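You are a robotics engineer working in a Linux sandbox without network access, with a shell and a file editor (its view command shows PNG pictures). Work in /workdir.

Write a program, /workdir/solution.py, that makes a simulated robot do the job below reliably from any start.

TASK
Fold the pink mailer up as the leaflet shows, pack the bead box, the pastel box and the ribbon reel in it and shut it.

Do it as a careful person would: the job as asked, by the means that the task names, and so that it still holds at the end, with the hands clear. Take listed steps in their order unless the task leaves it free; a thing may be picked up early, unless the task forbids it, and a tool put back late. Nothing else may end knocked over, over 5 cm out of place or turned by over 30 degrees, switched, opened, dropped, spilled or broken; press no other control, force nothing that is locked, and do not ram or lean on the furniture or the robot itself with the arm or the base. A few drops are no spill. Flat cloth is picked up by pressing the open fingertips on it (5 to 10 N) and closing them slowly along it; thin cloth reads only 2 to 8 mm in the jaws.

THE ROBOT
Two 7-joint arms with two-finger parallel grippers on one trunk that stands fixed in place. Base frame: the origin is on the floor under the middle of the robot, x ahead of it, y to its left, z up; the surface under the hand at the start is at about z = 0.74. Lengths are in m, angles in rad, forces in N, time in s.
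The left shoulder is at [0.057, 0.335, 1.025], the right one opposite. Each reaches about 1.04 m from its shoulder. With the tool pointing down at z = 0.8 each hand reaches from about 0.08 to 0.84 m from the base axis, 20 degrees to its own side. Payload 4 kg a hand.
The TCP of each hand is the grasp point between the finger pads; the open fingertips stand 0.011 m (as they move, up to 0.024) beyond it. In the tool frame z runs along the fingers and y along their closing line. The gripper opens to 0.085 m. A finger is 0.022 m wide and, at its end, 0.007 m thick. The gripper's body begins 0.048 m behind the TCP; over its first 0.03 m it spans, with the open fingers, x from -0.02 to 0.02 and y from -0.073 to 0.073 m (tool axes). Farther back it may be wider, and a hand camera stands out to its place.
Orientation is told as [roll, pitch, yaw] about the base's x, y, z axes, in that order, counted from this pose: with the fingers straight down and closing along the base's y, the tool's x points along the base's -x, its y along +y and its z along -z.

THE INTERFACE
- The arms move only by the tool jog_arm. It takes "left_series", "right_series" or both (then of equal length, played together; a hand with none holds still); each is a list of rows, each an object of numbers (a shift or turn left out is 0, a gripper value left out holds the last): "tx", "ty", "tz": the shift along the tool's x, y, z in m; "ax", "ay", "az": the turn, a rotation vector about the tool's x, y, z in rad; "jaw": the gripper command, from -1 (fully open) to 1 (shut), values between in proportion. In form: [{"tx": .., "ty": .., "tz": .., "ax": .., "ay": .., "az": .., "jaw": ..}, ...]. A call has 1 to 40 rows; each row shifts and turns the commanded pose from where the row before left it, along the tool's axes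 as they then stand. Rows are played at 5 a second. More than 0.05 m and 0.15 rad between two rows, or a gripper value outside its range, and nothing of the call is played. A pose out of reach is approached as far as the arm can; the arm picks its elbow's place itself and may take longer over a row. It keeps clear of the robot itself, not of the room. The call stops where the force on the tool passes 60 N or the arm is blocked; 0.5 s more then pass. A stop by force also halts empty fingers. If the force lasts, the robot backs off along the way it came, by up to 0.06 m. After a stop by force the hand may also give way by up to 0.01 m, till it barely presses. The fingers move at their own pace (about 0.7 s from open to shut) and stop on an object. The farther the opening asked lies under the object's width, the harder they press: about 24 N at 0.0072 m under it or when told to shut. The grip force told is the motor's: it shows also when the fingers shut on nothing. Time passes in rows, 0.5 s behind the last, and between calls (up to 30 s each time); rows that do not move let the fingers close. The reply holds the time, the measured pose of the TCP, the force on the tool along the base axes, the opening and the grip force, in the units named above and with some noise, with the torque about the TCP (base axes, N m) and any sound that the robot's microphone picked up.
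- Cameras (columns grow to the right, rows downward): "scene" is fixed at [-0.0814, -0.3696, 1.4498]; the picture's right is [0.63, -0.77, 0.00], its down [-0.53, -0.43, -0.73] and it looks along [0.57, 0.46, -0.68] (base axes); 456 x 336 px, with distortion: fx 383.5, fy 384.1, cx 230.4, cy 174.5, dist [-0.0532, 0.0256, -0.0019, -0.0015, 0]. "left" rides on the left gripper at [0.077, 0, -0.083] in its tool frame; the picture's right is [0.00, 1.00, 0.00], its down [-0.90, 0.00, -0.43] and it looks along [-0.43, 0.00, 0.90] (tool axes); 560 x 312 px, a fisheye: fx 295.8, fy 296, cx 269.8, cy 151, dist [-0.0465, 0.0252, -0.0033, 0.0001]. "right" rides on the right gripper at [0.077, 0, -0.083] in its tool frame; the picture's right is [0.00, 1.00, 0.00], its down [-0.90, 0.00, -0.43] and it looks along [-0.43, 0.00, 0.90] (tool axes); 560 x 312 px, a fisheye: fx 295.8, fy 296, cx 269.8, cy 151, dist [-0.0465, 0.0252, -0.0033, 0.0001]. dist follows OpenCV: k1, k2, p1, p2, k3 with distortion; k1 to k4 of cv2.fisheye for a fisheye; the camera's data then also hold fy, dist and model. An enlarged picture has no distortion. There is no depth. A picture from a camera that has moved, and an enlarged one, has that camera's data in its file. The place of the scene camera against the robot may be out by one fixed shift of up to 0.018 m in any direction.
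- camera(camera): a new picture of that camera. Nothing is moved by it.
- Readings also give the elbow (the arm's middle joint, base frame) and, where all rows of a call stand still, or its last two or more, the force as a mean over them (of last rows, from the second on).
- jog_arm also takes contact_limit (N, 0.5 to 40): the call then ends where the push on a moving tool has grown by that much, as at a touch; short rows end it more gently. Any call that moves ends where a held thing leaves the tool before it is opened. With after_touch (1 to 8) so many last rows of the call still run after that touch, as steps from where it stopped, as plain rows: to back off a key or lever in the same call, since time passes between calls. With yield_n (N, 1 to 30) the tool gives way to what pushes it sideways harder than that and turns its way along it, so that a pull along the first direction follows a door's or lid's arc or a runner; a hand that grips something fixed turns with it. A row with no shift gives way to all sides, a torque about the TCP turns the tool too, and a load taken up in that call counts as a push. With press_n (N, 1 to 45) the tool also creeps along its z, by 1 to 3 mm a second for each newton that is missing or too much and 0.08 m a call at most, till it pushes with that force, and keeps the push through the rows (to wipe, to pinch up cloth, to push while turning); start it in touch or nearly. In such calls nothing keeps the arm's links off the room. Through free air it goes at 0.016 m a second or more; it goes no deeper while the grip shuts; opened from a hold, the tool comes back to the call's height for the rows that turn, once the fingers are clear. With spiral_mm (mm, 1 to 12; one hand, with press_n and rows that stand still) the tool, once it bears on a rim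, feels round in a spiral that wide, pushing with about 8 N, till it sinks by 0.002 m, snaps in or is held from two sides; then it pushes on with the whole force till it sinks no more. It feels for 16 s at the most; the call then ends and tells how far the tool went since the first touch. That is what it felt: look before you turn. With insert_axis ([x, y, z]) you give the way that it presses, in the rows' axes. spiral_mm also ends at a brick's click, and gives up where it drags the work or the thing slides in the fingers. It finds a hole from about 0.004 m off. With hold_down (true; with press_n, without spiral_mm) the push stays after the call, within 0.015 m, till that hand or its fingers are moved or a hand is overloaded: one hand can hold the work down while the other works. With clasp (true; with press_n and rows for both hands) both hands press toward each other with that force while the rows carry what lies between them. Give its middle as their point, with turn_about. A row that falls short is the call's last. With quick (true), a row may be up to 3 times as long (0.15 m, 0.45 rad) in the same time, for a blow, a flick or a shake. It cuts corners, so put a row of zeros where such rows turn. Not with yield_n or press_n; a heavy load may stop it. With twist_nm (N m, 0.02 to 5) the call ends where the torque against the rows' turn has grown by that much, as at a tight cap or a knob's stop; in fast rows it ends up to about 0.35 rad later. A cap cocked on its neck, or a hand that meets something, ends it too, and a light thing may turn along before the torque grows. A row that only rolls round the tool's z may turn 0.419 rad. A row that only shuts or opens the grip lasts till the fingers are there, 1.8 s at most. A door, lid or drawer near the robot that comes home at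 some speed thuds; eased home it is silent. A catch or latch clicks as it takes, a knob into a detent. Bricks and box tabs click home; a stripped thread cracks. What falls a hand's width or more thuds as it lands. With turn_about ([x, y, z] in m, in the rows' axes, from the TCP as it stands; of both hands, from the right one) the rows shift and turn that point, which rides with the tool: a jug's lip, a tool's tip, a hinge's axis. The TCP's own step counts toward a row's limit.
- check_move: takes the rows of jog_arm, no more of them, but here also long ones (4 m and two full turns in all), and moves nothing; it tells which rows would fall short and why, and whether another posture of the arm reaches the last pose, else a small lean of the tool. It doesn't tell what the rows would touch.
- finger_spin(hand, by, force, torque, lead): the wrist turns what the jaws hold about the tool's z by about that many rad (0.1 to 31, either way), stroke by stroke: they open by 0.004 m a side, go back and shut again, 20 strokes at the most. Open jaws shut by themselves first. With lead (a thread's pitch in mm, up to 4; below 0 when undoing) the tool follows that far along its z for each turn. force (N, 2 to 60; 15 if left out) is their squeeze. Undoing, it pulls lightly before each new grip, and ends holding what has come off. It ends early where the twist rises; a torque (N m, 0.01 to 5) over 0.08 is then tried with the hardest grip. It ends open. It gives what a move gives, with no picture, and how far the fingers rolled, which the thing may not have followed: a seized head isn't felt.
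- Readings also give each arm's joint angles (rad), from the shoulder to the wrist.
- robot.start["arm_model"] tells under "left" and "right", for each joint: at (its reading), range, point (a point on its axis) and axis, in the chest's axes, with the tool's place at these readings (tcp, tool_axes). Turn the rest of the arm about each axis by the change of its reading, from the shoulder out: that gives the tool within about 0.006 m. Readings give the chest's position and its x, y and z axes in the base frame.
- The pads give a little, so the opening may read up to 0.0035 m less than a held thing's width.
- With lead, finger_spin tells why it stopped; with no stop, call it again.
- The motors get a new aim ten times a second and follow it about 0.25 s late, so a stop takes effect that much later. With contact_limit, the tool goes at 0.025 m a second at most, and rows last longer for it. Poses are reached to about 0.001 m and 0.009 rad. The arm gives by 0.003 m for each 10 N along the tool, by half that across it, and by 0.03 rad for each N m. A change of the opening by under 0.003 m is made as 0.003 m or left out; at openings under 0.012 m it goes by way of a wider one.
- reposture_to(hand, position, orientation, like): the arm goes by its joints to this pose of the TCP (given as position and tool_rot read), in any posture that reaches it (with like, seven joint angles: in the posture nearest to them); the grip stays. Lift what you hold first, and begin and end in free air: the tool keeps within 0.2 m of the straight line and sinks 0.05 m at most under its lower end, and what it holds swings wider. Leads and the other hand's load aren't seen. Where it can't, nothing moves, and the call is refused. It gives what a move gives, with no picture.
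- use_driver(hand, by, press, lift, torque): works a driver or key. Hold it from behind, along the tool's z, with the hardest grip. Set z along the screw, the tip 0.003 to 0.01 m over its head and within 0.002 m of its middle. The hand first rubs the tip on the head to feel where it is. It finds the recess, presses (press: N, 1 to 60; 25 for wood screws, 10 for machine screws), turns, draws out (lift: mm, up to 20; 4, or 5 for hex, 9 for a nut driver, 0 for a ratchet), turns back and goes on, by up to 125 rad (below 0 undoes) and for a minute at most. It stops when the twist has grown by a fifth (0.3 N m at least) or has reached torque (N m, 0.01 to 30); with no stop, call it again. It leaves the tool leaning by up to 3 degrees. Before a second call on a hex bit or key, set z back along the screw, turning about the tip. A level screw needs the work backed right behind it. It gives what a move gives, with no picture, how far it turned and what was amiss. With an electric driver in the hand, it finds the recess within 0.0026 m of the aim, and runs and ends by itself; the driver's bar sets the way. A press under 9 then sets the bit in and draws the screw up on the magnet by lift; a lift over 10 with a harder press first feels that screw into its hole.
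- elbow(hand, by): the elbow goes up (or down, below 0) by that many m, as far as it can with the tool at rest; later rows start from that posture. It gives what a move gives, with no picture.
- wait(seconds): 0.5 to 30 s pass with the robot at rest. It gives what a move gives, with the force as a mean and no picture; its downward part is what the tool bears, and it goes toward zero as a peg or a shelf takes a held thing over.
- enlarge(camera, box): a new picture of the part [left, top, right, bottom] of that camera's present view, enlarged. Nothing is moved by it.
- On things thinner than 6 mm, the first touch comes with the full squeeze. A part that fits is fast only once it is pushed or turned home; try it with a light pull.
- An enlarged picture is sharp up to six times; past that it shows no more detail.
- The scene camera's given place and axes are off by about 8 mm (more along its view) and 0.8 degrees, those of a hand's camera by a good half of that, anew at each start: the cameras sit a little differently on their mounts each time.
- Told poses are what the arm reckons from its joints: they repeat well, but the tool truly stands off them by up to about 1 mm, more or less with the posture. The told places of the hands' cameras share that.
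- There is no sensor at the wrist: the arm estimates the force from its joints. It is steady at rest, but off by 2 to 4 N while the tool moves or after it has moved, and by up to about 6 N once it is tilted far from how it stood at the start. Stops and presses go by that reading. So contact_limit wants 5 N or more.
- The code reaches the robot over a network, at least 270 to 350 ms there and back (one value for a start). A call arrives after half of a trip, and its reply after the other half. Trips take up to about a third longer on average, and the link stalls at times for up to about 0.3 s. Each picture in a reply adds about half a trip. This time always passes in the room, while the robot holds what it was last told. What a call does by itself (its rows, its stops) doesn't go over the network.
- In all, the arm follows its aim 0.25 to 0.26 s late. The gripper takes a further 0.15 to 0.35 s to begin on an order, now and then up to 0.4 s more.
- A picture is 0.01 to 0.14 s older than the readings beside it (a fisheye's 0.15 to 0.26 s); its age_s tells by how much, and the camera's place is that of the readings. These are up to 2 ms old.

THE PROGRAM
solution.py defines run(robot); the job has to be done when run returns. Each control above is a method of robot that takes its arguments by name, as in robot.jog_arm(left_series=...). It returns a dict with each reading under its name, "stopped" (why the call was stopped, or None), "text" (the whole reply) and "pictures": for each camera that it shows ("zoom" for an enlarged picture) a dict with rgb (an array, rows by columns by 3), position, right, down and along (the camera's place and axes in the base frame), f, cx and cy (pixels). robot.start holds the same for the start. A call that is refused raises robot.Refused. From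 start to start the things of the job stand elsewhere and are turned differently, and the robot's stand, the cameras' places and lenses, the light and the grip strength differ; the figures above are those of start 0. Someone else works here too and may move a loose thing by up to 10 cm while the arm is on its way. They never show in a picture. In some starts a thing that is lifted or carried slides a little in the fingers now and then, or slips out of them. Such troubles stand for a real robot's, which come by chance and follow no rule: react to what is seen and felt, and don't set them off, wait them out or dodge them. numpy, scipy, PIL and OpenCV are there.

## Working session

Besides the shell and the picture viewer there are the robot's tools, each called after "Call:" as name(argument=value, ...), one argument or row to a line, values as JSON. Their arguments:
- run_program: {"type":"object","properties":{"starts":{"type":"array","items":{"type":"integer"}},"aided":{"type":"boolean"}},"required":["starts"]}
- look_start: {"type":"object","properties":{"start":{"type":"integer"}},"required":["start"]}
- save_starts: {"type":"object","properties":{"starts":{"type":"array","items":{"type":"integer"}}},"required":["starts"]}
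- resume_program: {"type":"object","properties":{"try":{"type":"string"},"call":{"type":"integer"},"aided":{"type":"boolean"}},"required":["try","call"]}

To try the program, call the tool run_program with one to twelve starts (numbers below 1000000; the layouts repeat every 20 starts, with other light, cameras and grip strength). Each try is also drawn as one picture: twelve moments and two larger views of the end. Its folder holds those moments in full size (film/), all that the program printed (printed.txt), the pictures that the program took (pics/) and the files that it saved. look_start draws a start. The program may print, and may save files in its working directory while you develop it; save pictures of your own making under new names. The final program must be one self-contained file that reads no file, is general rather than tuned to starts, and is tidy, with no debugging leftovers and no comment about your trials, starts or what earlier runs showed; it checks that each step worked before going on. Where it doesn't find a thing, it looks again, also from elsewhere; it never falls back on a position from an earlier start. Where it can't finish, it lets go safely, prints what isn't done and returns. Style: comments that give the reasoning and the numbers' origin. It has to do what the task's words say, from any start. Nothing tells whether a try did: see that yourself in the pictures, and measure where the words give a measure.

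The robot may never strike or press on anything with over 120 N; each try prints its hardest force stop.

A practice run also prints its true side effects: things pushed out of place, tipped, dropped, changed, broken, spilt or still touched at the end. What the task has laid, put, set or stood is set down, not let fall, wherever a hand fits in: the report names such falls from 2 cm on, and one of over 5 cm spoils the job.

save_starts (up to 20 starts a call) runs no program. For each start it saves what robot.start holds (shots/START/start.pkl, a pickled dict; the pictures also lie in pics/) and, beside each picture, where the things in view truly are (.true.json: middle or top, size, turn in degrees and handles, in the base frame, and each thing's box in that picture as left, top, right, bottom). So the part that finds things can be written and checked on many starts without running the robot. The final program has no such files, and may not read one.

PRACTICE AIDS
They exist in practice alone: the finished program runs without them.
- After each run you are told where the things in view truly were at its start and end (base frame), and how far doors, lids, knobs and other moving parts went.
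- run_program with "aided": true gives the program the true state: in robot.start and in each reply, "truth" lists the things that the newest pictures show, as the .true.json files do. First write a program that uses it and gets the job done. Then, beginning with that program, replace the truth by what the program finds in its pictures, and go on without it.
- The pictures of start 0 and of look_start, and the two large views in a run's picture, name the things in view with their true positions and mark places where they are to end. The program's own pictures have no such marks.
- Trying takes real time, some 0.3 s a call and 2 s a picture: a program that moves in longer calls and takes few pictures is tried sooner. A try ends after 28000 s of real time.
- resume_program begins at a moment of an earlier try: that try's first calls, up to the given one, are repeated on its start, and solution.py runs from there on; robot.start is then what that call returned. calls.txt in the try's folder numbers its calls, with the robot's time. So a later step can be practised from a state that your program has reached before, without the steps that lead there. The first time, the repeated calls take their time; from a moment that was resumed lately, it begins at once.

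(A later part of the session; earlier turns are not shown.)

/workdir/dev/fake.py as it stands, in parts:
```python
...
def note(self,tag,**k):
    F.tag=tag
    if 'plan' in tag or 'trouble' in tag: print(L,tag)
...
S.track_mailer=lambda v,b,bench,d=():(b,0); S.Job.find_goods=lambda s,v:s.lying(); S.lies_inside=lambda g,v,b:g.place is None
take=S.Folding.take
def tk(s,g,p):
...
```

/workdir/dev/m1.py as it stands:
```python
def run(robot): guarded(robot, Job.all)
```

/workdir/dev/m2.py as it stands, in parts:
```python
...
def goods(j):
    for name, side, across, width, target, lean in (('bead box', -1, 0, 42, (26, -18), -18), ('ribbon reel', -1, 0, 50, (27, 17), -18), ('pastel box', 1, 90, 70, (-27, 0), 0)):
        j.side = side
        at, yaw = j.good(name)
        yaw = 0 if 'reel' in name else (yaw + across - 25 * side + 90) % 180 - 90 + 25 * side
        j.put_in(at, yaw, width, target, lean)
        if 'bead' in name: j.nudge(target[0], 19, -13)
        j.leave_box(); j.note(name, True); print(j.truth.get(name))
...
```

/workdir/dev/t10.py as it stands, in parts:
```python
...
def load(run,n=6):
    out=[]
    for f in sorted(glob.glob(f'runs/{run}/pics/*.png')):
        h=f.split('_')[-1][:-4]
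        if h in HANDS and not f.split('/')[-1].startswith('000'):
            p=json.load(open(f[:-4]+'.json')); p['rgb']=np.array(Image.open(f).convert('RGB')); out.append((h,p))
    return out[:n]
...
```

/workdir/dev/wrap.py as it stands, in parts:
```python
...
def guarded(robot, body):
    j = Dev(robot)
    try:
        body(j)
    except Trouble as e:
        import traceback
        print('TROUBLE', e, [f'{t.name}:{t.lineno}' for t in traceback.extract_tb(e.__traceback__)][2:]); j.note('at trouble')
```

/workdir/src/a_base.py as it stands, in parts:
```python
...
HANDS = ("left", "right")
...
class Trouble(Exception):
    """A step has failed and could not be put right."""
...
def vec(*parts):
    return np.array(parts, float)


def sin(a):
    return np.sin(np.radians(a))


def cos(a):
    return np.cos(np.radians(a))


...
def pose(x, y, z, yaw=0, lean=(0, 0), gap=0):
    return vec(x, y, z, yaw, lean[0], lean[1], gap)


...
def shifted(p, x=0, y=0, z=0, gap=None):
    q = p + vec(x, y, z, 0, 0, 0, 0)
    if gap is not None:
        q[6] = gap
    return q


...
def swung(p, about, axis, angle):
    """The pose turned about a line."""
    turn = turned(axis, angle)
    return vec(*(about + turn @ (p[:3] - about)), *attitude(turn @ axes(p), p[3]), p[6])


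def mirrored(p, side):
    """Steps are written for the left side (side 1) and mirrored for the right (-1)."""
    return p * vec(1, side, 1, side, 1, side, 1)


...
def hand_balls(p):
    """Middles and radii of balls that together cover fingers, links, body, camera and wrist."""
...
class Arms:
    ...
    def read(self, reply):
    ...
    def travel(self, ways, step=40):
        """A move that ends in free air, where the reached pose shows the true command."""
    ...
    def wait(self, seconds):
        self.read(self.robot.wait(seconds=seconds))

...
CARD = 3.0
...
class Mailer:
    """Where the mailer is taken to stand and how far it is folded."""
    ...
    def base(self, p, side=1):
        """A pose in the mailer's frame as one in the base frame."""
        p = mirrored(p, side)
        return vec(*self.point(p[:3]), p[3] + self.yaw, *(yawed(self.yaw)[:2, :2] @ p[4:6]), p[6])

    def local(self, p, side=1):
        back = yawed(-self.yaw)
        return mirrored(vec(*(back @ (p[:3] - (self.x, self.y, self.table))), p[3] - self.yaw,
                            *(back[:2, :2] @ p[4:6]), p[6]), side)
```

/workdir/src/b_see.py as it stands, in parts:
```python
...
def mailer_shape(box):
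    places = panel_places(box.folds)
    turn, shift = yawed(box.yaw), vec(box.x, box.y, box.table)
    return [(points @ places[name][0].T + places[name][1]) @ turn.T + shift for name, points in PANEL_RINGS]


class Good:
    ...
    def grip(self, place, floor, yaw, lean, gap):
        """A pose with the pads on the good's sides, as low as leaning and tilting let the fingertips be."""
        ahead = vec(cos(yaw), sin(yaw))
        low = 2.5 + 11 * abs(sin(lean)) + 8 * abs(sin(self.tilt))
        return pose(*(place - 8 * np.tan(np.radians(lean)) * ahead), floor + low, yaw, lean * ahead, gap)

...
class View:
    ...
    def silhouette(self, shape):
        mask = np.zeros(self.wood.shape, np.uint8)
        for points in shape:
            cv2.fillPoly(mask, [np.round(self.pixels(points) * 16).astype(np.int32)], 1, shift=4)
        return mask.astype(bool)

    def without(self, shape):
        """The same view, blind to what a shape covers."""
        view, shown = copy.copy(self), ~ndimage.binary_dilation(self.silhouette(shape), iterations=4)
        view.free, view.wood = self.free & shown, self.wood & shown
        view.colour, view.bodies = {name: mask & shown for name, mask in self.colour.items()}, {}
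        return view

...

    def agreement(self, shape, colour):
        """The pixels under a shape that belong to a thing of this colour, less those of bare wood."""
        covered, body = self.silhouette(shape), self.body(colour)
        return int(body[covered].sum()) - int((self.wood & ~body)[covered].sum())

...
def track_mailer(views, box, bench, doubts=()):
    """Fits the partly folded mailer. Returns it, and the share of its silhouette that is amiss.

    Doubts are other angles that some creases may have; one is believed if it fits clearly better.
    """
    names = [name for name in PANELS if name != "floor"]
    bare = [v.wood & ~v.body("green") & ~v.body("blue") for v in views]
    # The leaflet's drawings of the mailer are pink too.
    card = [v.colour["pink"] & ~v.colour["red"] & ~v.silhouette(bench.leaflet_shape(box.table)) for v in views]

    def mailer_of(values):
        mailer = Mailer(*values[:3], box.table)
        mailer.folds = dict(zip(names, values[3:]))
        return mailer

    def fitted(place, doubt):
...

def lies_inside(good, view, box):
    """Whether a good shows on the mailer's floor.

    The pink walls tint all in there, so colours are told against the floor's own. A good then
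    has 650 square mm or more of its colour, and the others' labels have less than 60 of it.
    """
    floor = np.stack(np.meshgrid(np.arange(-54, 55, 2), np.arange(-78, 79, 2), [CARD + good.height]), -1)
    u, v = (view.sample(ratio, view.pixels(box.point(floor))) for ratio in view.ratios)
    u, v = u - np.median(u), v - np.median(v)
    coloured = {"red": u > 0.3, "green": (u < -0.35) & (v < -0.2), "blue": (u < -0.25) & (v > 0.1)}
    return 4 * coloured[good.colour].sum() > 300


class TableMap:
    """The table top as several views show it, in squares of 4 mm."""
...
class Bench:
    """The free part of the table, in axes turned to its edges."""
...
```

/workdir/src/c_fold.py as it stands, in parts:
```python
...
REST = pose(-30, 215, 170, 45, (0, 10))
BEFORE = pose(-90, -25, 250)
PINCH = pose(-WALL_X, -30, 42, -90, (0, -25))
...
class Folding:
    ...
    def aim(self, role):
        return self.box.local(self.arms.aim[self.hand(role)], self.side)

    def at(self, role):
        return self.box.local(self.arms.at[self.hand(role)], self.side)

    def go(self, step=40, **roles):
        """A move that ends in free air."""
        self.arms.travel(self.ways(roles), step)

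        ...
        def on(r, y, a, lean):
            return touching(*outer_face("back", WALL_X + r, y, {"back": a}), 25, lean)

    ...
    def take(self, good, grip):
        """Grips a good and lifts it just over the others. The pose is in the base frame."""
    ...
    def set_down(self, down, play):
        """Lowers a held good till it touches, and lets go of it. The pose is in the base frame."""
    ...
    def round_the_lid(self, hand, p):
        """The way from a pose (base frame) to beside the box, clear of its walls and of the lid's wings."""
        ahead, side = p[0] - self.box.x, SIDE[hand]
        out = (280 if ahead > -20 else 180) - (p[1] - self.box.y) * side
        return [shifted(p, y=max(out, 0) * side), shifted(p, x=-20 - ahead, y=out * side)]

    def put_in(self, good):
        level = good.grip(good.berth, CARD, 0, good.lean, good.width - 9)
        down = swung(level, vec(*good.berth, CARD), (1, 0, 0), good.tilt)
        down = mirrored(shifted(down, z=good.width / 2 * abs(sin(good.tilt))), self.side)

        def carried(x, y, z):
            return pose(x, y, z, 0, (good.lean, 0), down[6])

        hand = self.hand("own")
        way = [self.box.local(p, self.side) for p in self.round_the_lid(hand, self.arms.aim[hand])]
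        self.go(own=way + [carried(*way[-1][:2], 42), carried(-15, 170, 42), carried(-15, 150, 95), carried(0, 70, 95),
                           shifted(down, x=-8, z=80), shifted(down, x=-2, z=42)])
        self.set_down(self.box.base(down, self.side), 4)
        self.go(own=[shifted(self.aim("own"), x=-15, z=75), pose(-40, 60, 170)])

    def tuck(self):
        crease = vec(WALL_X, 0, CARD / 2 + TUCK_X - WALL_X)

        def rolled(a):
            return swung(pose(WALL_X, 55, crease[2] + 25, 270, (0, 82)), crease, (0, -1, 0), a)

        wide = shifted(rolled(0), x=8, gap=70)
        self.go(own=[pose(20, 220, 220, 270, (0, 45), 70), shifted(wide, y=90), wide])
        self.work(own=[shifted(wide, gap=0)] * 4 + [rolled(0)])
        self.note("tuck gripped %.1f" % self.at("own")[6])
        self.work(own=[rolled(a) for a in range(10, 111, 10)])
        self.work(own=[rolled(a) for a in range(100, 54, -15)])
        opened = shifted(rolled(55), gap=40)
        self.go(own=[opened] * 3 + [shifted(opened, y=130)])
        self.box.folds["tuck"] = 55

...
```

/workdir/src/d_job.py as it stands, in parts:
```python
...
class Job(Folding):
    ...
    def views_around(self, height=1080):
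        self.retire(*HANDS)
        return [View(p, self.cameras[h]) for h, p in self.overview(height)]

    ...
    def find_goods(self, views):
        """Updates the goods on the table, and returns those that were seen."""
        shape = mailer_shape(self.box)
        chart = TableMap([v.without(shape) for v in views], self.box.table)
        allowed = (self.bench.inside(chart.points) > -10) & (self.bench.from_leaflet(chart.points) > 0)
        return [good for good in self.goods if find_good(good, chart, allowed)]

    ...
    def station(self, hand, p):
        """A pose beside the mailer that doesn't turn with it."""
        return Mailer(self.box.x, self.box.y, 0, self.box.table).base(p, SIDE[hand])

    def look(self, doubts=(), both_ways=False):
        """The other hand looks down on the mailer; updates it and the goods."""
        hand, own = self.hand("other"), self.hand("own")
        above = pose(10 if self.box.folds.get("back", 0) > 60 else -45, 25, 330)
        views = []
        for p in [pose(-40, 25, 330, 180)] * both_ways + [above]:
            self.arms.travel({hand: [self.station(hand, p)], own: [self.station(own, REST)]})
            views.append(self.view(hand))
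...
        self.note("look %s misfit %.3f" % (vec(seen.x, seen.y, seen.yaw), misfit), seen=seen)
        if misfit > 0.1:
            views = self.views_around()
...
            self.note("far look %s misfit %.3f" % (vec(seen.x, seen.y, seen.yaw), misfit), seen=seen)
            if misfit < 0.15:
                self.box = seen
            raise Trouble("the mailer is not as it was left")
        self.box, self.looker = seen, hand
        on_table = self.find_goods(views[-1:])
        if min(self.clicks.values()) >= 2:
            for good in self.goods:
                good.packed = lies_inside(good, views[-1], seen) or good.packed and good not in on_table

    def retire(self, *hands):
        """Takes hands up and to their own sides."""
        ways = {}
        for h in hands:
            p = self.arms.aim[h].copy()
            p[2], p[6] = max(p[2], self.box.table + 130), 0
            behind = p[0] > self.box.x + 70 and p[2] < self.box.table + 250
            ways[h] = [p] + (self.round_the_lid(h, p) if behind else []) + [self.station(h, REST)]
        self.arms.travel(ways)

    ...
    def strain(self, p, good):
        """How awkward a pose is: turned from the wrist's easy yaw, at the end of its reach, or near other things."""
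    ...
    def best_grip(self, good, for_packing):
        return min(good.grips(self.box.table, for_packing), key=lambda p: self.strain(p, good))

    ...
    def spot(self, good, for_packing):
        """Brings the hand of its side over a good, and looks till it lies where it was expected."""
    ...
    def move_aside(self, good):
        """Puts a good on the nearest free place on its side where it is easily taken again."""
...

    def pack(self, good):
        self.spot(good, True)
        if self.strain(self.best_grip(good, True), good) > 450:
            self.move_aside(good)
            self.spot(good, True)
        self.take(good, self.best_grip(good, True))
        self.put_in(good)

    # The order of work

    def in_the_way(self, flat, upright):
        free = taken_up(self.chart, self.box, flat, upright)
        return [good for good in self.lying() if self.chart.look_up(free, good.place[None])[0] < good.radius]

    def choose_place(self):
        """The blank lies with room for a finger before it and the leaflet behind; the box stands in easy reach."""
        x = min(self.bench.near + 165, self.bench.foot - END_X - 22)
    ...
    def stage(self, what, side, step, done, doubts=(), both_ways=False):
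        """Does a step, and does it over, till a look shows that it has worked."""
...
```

```bash
cd /workdir; python3 - <<'E'
def sub(path, old, new):
    s=open(path).read(); assert s.count(old)==1,(path,old,s.count(old)); open(path,'w').write(s.replace(old,new))
B='src/b_see.py'; C='src/c_fold.py'; D='src/d_job.py'
sub(B,'''    def agreement(self, shape, colour):''','''    def bare(self):
        """The table's wood, without the labels that look like it."""
        return self.wood & ~self.body("green") & ~self.body("blue")

    def agreement(self, shape, colour):''')
sub(B,'''    bare = [v.wood & ~v.body("green") & ~v.body("blue") for v in views]
''','''    bare = [v.bare() for v in views]
''')
sub(B,'''def lies_inside(good, view, box):''','''def vacated(view, box, hand):
    """The share of the mailer's expected silhouette that is bare table, where a hand doesn't hide it."""
    circle = np.array([(cos(a), sin(a), 0) for a in range(0, 360, 30)])
    balls = [middle + 1.4 * radius * circle @ view.axes for middle, radius in zip(*hand_balls(hand))]
    view = view.without(balls)
    covered = ndimage.binary_erosion(view.silhouette(mailer_shape(box)), iterations=4) & view.free
    return view.bare()[covered].sum() / max(covered.sum(), 1)


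def lies_inside(good, view, box):''')
s=open(C).read()
a=s.index('    def put_in'); b=s.index('    def tuck(self)')
s=s[:a]+'''    def in_berth(self, good):
        """The pose in which a held good stands on the floor, in the frame of the side being worked on."""
        level = good.grip(good.berth, CARD, 0, good.lean, good.width - 9)
        down = swung(level, vec(*good.berth, CARD), (1, 0, 0), good.tilt)
        return mirrored(shifted(down, z=good.width / 2 * abs(sin(good.tilt))), self.side)

    def way_in(self, good):
        down, hand = self.in_berth(good), self.hand("own")

        def carried(x, y, z):
            return pose(x, y, z, 0, (good.lean, 0), down[6])

        way = [self.box.local(p, self.side) for p in self.round_the_lid(hand, self.arms.aim[hand])]
        return way + [carried(*way[-1][:2], 42), carried(-15, 170, 42), carried(-15, 150, 95), carried(0, 70, 95),
                      shifted(down, x=-8, z=80), shifted(down, x=-2, z=42)]

    def put_in(self, good):
        self.set_down(self.box.base(self.in_berth(good), self.side), 4)
        self.go(own=[shifted(self.aim("own"), x=-15, z=75), pose(-40, 60, 170)])

'''+s[b:]
s=s.replace('''BEFORE = pose(''','''WATCH = pose(-10, -150, 260, 0, (0, -20))
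BEFORE = pose(''')
open(C,'w').write(s)
s=open(D).read()
a=s.index('    def look(self'); b=s.index('    def retire')
s=s[:a]+'''    def look(self, doubts=(), both_ways=False):
        """The other hand looks down on the mailer; updates it and the goods."""
        hand, own = self.hand("other"), self.hand("own")
        above = pose(10 if self.box.folds.get("back", 0) > 60 else -45, 25, 330)
        for _ in range(3):
            views = []
            for p in [pose(-40, 25, 330, 180)] * both_ways + [above]:
                aside = self.arms.aim[own] if self.arms.holding else self.station(own, REST)
                self.arms.travel({hand: [self.station(hand, p)], own: [aside]})
                views.append(self.view(hand))
            seen, misfit = track_mailer(views, self.box, self.bench, doubts)
            self.note("look %s misfit %.3f" % (vec(seen.x, seen.y, seen.yaw), misfit), seen=seen)
            if misfit < 0.1 and np.hypot(seen.x - self.box.x, seen.y - self.box.y) < 30:
                break
            if misfit > 0.1 and not self.arms.holding:
                seen, misfit = track_mailer(self.views_around(), self.box, self.bench, doubts)
                self.note("far look %s misfit %.3f" % (vec(seen.x, seen.y, seen.yaw), misfit), seen=seen)
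            if misfit < 0.15:
                self.box = seen
        else:
            raise Trouble("the mailer is not as it was left")
        self.box, self.looker = seen, hand
        on_table = self.find_goods(views[-1:])
        if min(self.clicks.values()) >= 2:
            for good in self.goods:
                good.packed = lies_inside(good, views[-1], seen) or good.packed and good not in on_table

'''+s[b:]
a=s.index('    def pack(self'); b=s.index('    # The order of work')
s=s[:a]+'''    def go_watched(self, way):
        """The own hand goes in short legs, between which the other sees whether the mailer still stands there."""
        for start, end in zip([self.aim("own")] + way, way):
            legs = int(np.linalg.norm(end[:3] - start[:3]) / 60) + 1
            for leg in range(legs):
                self.go(own=[start + (end - start) * (leg + 1) / legs])
                share = vacated(self.view(self.hand("other")), self.box, self.arms.at[self.hand("own")])
                self.note("vacated %.3f at %s" % (share, self.aim("own")[:3]))
                if share > 0.05:
                    return False
        return True

    def pack(self, good):
        self.spot(good, True)
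        if self.strain(self.best_grip(good, True), good) > 450:
            self.move_aside(good)
            self.spot(good, True)
        self.take(good, self.best_grip(good, True))
        for _ in range(3):
            self.go(other=[WATCH])
            if self.go_watched(self.way_in(good)):
                return self.put_in(good)
            p = self.aim("own")
            p[2] = max(p[2], 95 if p[1] < 160 else 0)
            self.go(own=[p, shifted(p, y=max(300 - p[1], 0))])
            self.look()
        raise Trouble("the mailer does not stay in its place")

'''+s[b:]
open(D,'w').write(s)
E
cat > dev/m4.py <<'E'
def restore(j, path):
    S = pickle.load(open(path, 'rb'))
    j.box = Mailer(0, 0, 0, 0); vars(j.box).update(S['box']); j.clicks = S['clicks']; j.bench = Bench(**S['bench'])
    for h in HANDS:
        vars(j.cameras[h]).update(S['cams'][h]); j.arms.aim[h] = S['aim'][h].copy()
    j.arms.read(j.arms.robot.wait(seconds=0.5))
    for g, (p, y, k) in zip(j.goods, S['goods']): g.place, g.yaw, g.packed = p, y, k
    j.flat, j.upright, j.side = S['flat'], S['upright'], S['side']
    j.chart = TableMap([], j.box.table)
def body(j):
    restore(j, '/workdir/runs/037_start111/state163.pkl')
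    for good in j.goods:
        side = -1 if good.place is None or good.place[1] > j.box.y else 1
        j.stage("the " + good.name, side, lambda: j.pack(good), lambda: good.packed)
def run(robot): guarded(robot, body)
E
ls runs/037_start111/state16*; sed -n '161,165p' runs/037_start111/calls.txt; head -5 dev/m2.py; sed -i 's/^take=S.Folding.take/S.vacated=lambda v,b,h:0\ntake=S.Folding.take/' dev/fake.py; dev/mk.sh m1.py; (python3 dev/fake.py 3 > /tmp/f3.txt 2>&1 &  python3 dev/fake.py 7 > /tmp/f7.txt 2>&1; wait); cat /tmp/f3.txt /tmp/f7.txt
```

```text
runs/037_start111/state163.pkl
161 406.5 s jog_arm
162 410.5 s jog_arm
163 411.0 s camera
164 414.8 s jog_arm
165 418.6 s jog_arm
WIND = dict(left=90, right=0)
XC = {11: 417, 3: 350}.get(START % 20, 417)
Dev.BACK = [151, 154][VAR % 2]; Dev.WING = [168, 172][VAR % 2]; Dev.VEE = 62
def goods(j):
    for name, side, across, width, target, lean in (('bead box', -1, 0, 42, (26, -18), -18), ('ribbon reel', -1, 0, 50, (27, 17), -18), ('pastel box', 1, 90, 70, (-27, 0), 0)):
3 plan [363.   0.] [450.   0.] ['pastel box']
Trouble with the right side wall: the two walls are not both between the fingers.
3 trouble: the two walls are not both between the fingers
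Trouble with the right side wall: the two walls are not both between the fingers.
3 trouble: the two walls are not both between the fingers
Trouble with the right side wall: the two walls are not both between the fingers.
3 trouble: the two walls are not both between the fingers
Trouble with the right side wall: the two walls are not both between the fingers.
3 trouble: the two walls are not both between the fingers
Trouble with the right side wall: the two walls are not both between the fingers.
3 trouble: the two walls are not both between the fingers
TROUBLE the right side wall could not be done ['fold:1518', 'stage:1504']
3 at trouble
time 565 calls 223
7 plan [500.   0.] [500.   0.] ['bead box']
Trouble with the right side wall: the two walls are not both between the fingers.
7 trouble: the two walls are not both between the fingers
Trouble with the right side wall: the two walls are not both between the fingers.
7 trouble: the two walls are not both between the fingers
Trouble with the right side wall: the two walls are not both between the fingers.
7 trouble: the two walls are not both between the fingers
Trouble with the right side wall: the two walls are not both between the fingers.
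7 trouble: the two walls are not both between the fingers
Trouble with the right side wall: the two walls are not both between the fingers.
7 trouble: the two walls are not both between the fingers
TROUBLE the right side wall could not be done ['fold:1518', 'stage:1504']
7 at trouble
time 549 calls 218
```

```bash
cd /workdir && ls && ls src dev | head -100 && wc -l src/*.py
```

```text
__pycache__
dev
log.txt
pics
runs
shots
solution.py
src
start0
dev:
a.png
b.png
b1.png
b2.png
b_see_036.py
bench.json
c_fold_033.py
c_fold_035.py
c_fold_036.py
cam.py
chk.py
d1.py
d2.py
d3.py
d4.py
d5.py
d_job_035.py
d_job_036.py
e1.py
e10.py
e2.py
e3.py
e4.py
e5.py
e6.py
e7.py
e8.py
e9.py
fake.py
geo.py
kin.py
leaf.png
lg.py
lib.py
lib0.py
m1.png
m1.py
m2.py
m3.py
m4.py
mk.sh
scenes0.png
scenes1.png
t1.py
t10.py
t11.py
t12.py
t13.py
t14.py
t2.py
t3.py
t4.py
t5.py
t6.py
t7.py
t8.py
t9.py
v1.py
wrap.py

src:
a_base.py
b_see.py
c_fold.py
d_job.py
  353 src/a_base.py
  401 src/b_see.py
  437 src/c_fold.py
  365 src/d_job.py
 1556 total
```

```bash
cd /workdir && cat src/a_base.py
```

```text
import copy
import re

import numpy as np
import cv2
from scipy import ndimage, optimize
from scipy.spatial import cKDTree
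from scipy.spatial.transform import Rotation

# All lengths in this file are mm and all angles degrees; metres and radians appear only in Arms.
HANDS = ("left", "right")
SIDE = {"left": 1, "right": -1}
OTHER = {"left": "right", "right": "left"}
FINGERS_DOWN = np.diag([-1.0, 1.0, -1.0])
SHOULDER = np.array([57.0, 335.0, 1025.0])


class Trouble(Exception):
    """A step has failed and could not be put right."""


class Slipped(Trouble):
    """What a hand held is no longer between its fingers."""


def vec(*parts):
    return np.array(parts, float)


def sin(a):
    return np.sin(np.radians(a))


def cos(a):
    return np.cos(np.radians(a))


def wrap(a):
    return (a + 180) % 360 - 180


def turned(axis, angle):
    return Rotation.from_rotvec(np.asarray(axis, float) * angle, degrees=True).as_matrix()


def yawed(angle):
    return turned((0, 0, 1), angle)


# ---------------------------------------------------------------------------------------------
# Hand poses
#
# A pose is [x, y, z, yaw, lean_x, lean_y, gap]: the point midway between the fingertips' ends,
# the turn about the fingers, how far the wrist is tipped toward +x and +y, and the opening.
# Yaw is not wrapped, so that going from pose to pose winds the wrist the way it can go.
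# At yaw 0 the jaws close along y and the camera is on the robot's side.
# ---------------------------------------------------------------------------------------------

def pose(x, y, z, yaw=0, lean=(0, 0), gap=0):
    return vec(x, y, z, yaw, lean[0], lean[1], gap)


def axes(p):
    return turned((-p[5], p[4], 0), 1) @ yawed(p[3]) @ FINGERS_DOWN


def attitude(tool_axes, near_yaw):
    """Yaw and lean of given tool axes."""
    up = -tool_axes[:, 2]
    lean = up[:2] / max(np.hypot(*up[:2]), 1e-9) * np.degrees(np.arctan2(np.hypot(*up[:2]), up[2]))
    flat = turned((-lean[1], lean[0], 0), -1) @ tool_axes @ FINGERS_DOWN
    return vec(near_yaw + wrap(np.degrees(np.arctan2(flat[1, 0], flat[0, 0])) - near_yaw), *lean)


def tip_length(gap):
    """The fingers swing on 57 mm links: their ends lie 23.6 mm beyond the TCP when shut, 11 open."""
    return np.sqrt(57.15 ** 2 - (max(gap, 0) / 2 - 6.3) ** 2) - 33.2


def shifted(p, x=0, y=0, z=0, gap=None):
    q = p + vec(x, y, z, 0, 0, 0, 0)
    if gap is not None:
        q[6] = gap
    return q


def withdrawn(p, by, gap=None):
    """The pose drawn back along the fingers."""
    return shifted(p, *(-by * axes(p)[:, 2]), gap=gap)


def swung(p, about, axis, angle):
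    """The pose turned about a line."""
    turn = turned(axis, angle)
    return vec(*(about + turn @ (p[:3] - about)), *attitude(turn @ axes(p), p[3]), p[6])


def mirrored(p, side):
    """Steps are written for the left side (side 1) and mirrored for the right (-1)."""
    return p * vec(1, side, 1, side, 1, side, 1)


def with_point(local, at, yaw=0, lean=(0, 0), gap=0):
    """The pose that puts a point of the fingers (tool axes, from between their ends) at a place."""
    p = pose(*at, yaw, lean, gap)
    return shifted(p, *(-axes(p) @ np.asarray(local, float)))


# The shut fingers' end is 22 x 14 mm; 5.5 mm behind it their backs make it 25 mm thick.
TIP_CORNERS = np.array([(x, s * y, z) for x in (-11, 11) for s in (-1, 1) for y, z in ((7, 0), (12.5, -5.5))])


def touching(point, normal, yaw=0, lean=(0, 0)):
    """The pose in which the shut fingertips just touch a face (normal pointing out) over a point."""
    p = pose(*point, yaw, lean)
    return shifted(p, *(normal * np.max(-TIP_CORNERS @ axes(p).T @ normal)))


def hand_balls(p):
    """Middles and radii of balls that together cover fingers, links, body, camera and wrist."""
    jaw = p[6] / 2 + 6
    balls = np.array([(x, s * y, -back, radius) for s in (-1, 1) for x, y, back, radius in (
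        (0, jaw, 8, 12), (0, jaw, 28, 12), (0, jaw + 12, 55, 20), (0, 52, 82, 22), (0, 0, 125, 42),
        (75, 0, 120, 26), (-38, 0, 125, 24), (45, 25, 175, 36), (0, 0, 230, 47))])
    return balls[:, :3] @ axes(p).T + p[:3], balls[:, 3]


def wrist_span(p, side):
    """The wrist lies 333 mm up the hand. It can be 245 to 735 mm from its shoulder."""
    return np.linalg.norm(withdrawn(p, 333)[:3] - SHOULDER * (1, side, 1))


def ramp(t, knots, values):
    """Piecewise linear blend of values (numbers or tuples) given at the knots."""
    values = np.asarray(values, float)
    if values.ndim == 1:
        return float(np.interp(t, knots, values))
    return np.array([np.interp(t, knots, column) for column in values.T])


class Arms:
    """Plays poses (base frame) on the robot and keeps its latest readings."""

    def __init__(self, robot):
        self.robot = robot
        self.at = {h: pose(0, 0, 0) for h in HANDS}
        self.force = {}
        self.holding = {}
        self.heard = ""
        self.read(robot.start)
        self.aim = {h: self.at[h].copy() for h in HANDS}

    def read(self, reply):
        self.reply = reply
        self.heard += reply.get("heard", "")
        for h in HANDS:
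            if h + "_position" in reply:
                tool = Rotation.from_euler("xyz", reply[h + "_tool_rot"]).as_matrix() @ FINGERS_DOWN
                gap = 1000 * reply[h + "_finger_gap"]
                tips = 1000 * np.array(reply[h + "_position"]) + tool[:, 2] * tip_length(gap)
                near = self.aim[h][3] if hasattr(self, "aim") else 0
                self.at[h] = vec(*tips, *attitude(tool, near), gap)
                self.force[h] = np.array(reply[h + "_force"])
        return reply

    @staticmethod
    def tcp(p):
        tool = axes(p)
        return p[:3] - tool[:, 2] * tip_length(p[6]), tool

    def row(self, a, b):
        (p, tool), (q, then) = self.tcp(a), self.tcp(b)
        values = [*(tool.T @ (q - p) / 1000), *Rotation.from_matrix(tool.T @ then).as_rotvec(),
                  np.clip(1 - b[6] / 42.5, -1, 1)]
        return {k: float(v) for k, v in zip(("tx", "ty", "tz", "ax", "ay", "az", "jaw"), values)}

    def pieces(self, a, b, step, turn):
        """Rows needed from a to b. A pure roll may go faster (0.419 rad a row)."""
        d = b - a
        if np.abs(d[[0, 1, 2, 4, 5, 6]]).max() < 1e-6:
            return max(1, int(np.ceil(abs(d[3]) / (2.7 * turn))))
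        for n in range(1, 400):
            rows = [self.row(a + d * t, a + d * (t + 1 / n)) for t in (0, 0.5 - 0.5 / n, 1 - 1 / n)]
            if abs(d[3]) / n < 20 and all(np.linalg.norm([r["tx"], r["ty"], r["tz"]]) * 1000 <= step and
                   np.degrees(np.linalg.norm([r["ax"], r["ay"], r["az"]])) <= turn for r in rows):
                return n
        return n

    def play(self, ways, step=40, turn=7.5, **options):
        """Moves hands through lists of poses, in step with each other. Returns why it stopped, if so."""
        length = max(len(w) for w in ways.values())
        ways = {h: [self.aim[h]] + list(w) + [w[-1]] * (length - len(w)) for h, w in ways.items()}
        paths = {h: [w[0]] for h, w in ways.items()}
        for i in range(length):
            n = max(self.pieces(w[i], w[i + 1], step, turn) for w in ways.values())
            for h, w in ways.items():
                paths[h] += [w[i] + (w[i + 1] - w[i]) * (k + 1) / n for k in range(n)]
        paths = {h: p[1:] for h, p in paths.items()}
        while any(paths.values()):
            rows = {h + "_series": [self.row(a, b) for a, b in zip([self.aim[h]] + p, p[:40])] for h, p in paths.items()}
            reply = self.robot.jog_arm(**rows, **options)
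            stopped, done = reply["stopped"], 40
            # Card that slides along a closing finger passes for a lost grip: the move just goes on.
            if stopped and "left the tool" in stopped:
                stopped, done = None, int(re.search(r"row (\d+)", stopped).group(1))
            for h, path in paths.items():
                self.aim[h] = path[:done][-1].copy()
            self.read(reply)
            for h in paths:
                if reply["stopped"] or "press_n" in options:
                    self.settle(h, 1)
                paths[h] = paths[h][done:]
            self.check_grips()
            if stopped:
                return stopped
        return None

    def check_grips(self):
        for hand, least in list(self.holding.items()):
            if self.at[hand][6] < least:
                del self.holding[hand]
                raise Slipped("the %s hand has lost its hold" % hand)

    def settle(self, hand, share):
        """Takes the reached pose for the commanded one, which the robot resets at stops and limits."""
        self.aim[hand][:6] += share * (self.at[hand] - self.aim[hand])[:6]

    def travel(self, ways, step=40):
        """A move that ends in free air, where the reached pose shows the true command."""
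        for attempt in range(3):
            stopped = self.play(ways, step)
            off = {h: np.linalg.norm(self.at[h][:3] - w[-1][:3]) for h, w in ways.items()}
            for h in ways:
                self.settle(h, 1 if off[h] > 2 else 0.4)
            if stopped:
                raise Trouble("a move was stopped: " + stopped)
            ways = {h: w[-1:] for h, w in ways.items() if off[h] > 2.5}
            if not ways:
                return
        raise Trouble("a pose is out of reach")

    def straighten(self, hand, p):
        """Goes to a pose in the usual elbow-up posture, with the wrist wound as the yaw says."""
        position, tool = self.tcp(shifted(p, gap=self.at[hand][6]))
        like = [-0.5, 0.5, -0.85, 1.5, 0.35, 1.25, float(2.7 - np.radians(SIDE[hand] * p[3]))]
        reply = self.robot.reposture_to(
            hand=hand, position=[float(c) / 1000 for c in position], like=like,
            orientation=[float(c) for c in Rotation.from_matrix(tool @ FINGERS_DOWN).as_euler("xyz")])
        self.aim[hand][:6] = p[:6]
        self.read(reply)
        self.settle(hand, 0.4)

    def feel(self, hand, target, limit=6):
        """Moves toward a pose until something is touched; tells whether that happened."""
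        return bool(self.play({hand: [target]}, step=4, contact_limit=limit))

    def press(self, hand, newtons, drift=(0, 0)):
        """Presses straight down and keeps doing so while the other hand works."""
        p = self.aim[hand]
        down = [float(c) for c in axes(p).T @ vec(0, 0, -1)]
        self.play({hand: [shifted(p, drift[0] * k / 3, drift[1] * k / 3) for k in (1, 2, 3)]},
                  press_n=newtons, hold_down=True, insert_axis=down)

    def wait(self, seconds):
        self.read(self.robot.wait(seconds=seconds))

    def picture(self, camera):
        return self.read(self.robot.camera(camera=camera))["pictures"][camera]


# ---------------------------------------------------------------------------------------------
# The mailer
#
# Its frame lies on the table under the middle of the floor panel, x toward the lid, y to the
# left. The outline was measured on overhead pictures of the flat blank. The card is 3 mm thick
# and hinges in its middle plane.
# ---------------------------------------------------------------------------------------------

CARD = 3.0
WALL_X, LID_X, TUCK_X, END_X = 58.8, 122.0, 236.1, 291.0
EAR_Y, WING_Y, OUTER_Y, TOP_Y, INNER_Y, FLAP_Y = 90.0, 82.0, 93.3, 156.3, 163.1, 222.5
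RIM = 66.0


def panel_table():
    """name: (parent, a point of the hinge, its axis, outline in the flat blank)"""
    def both(half):
        return half + [(x, -y) for x, y in half[::-1]]

    def across(half, side):
        return [(x, y * side) for x, y in half + [(-x, y) for x, y in half[::-1]]]

    notch = [(-LID_X + 10 * cos(a), 10 * sin(a)) for a in (90, 60, 30, 0)]
    corner = [(END_X - 22 + 22 * cos(a), 55 + 22 * sin(a)) for a in (90, 67.5, 45, 22.5, 0)]
    ear = [(120.5, 90), (118.5, 119), (104, 144), (66, 144), (62, 140), (61.5, 90)]
    wing = [(124, 82), (131, 103), (148, 121), (172, 135), (209, 135), (228, 82)]
    inner = [(56, INNER_Y), (53, FLAP_Y), (42, FLAP_Y), (41, 226), (21, 226), (20, FLAP_Y)]
    table = {
        "floor": (None, (0, 0), (0, 1, 0), both([(-WALL_X, OUTER_Y), (WALL_X, OUTER_Y)])),
        "front": ("floor", (-WALL_X, 0), (0, 1, 0), both([(-WALL_X, EAR_Y), (-LID_X, EAR_Y)] + notch)),
        "back": ("floor", (WALL_X, 0), (0, -1, 0), both([(WALL_X, EAR_Y), (LID_X, EAR_Y)])),
        "lid": ("back", (LID_X, 0), (0, -1, 0), both([(LID_X, WING_Y), (TUCK_X, WING_Y)])),
        "tuck": ("lid", (TUCK_X, 0), (0, -1, 0), both([(TUCK_X, 77)] + corner)),
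    }
    for name, s in SIDE.items():
        axis = (s, 0, 0)
        table[name + " front ear"] = ("front", (0, s * EAR_Y), axis, [(-x, s * y) for x, y in ear])
        table[name + " back ear"] = ("back", (0, s * EAR_Y), axis, [(x, s * y) for x, y in ear])
        table[name + " wing"] = ("lid", (0, s * WING_Y), axis, [(x, s * y) for x, y in wing])
        table[name + " outer"] = ("floor", (0, s * OUTER_Y), axis, across([(60, OUTER_Y), (60, TOP_Y)], s))
        table[name + " top"] = (name + " outer", (0, s * TOP_Y), axis, across([(58, TOP_Y), (58, INNER_Y)], s))
        table[name + " inner"] = (name + " top", (0, s * INNER_Y), axis, across(inner, s))
    return table


PANELS = panel_table()


def panel_places(folds):
    """Turn and shift of each panel, from the flat blank to the mailer folded by these angles."""
    places = {}
    for name, (parent, point, axis, _) in PANELS.items():
        turn, shift = places[parent] if parent else (np.eye(3), np.zeros(3))
        hinge, fold = vec(*point, CARD / 2), turned(axis, folds.get(name, 0))
        places[name] = (turn @ fold, turn @ (hinge - fold @ hinge) + shift)
    return places


def outer_face(name, x, y, folds):
    """Where a point of the blank's underside is once folded, and the way that face then looks."""
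    turn, shift = panel_places(folds)[name]
    return turn @ vec(x, y, 0) + shift, -turn[:, 2]


class Mailer:
    """Where the mailer is taken to stand and how far it is folded."""

    def __init__(self, x, y, yaw, table):
        self.x, self.y, self.yaw, self.table = x, y, yaw, table
        self.folds = {}

    def point(self, points):
        return np.asarray(points, float) @ yawed(self.yaw).T + (self.x, self.y, self.table)

    def base(self, p, side=1):
        """A pose in the mailer's frame as one in the base frame."""
        p = mirrored(p, side)
        return vec(*self.point(p[:3]), p[3] + self.yaw, *(yawed(self.yaw)[:2, :2] @ p[4:6]), p[6])

    def local(self, p, side=1):
        back = yawed(-self.yaw)
        return mirrored(vec(*(back @ (p[:3] - (self.x, self.y, self.table))), p[3] - self.yaw,
                            *(back[:2, :2] @ p[4:6]), p[6]), side)
```

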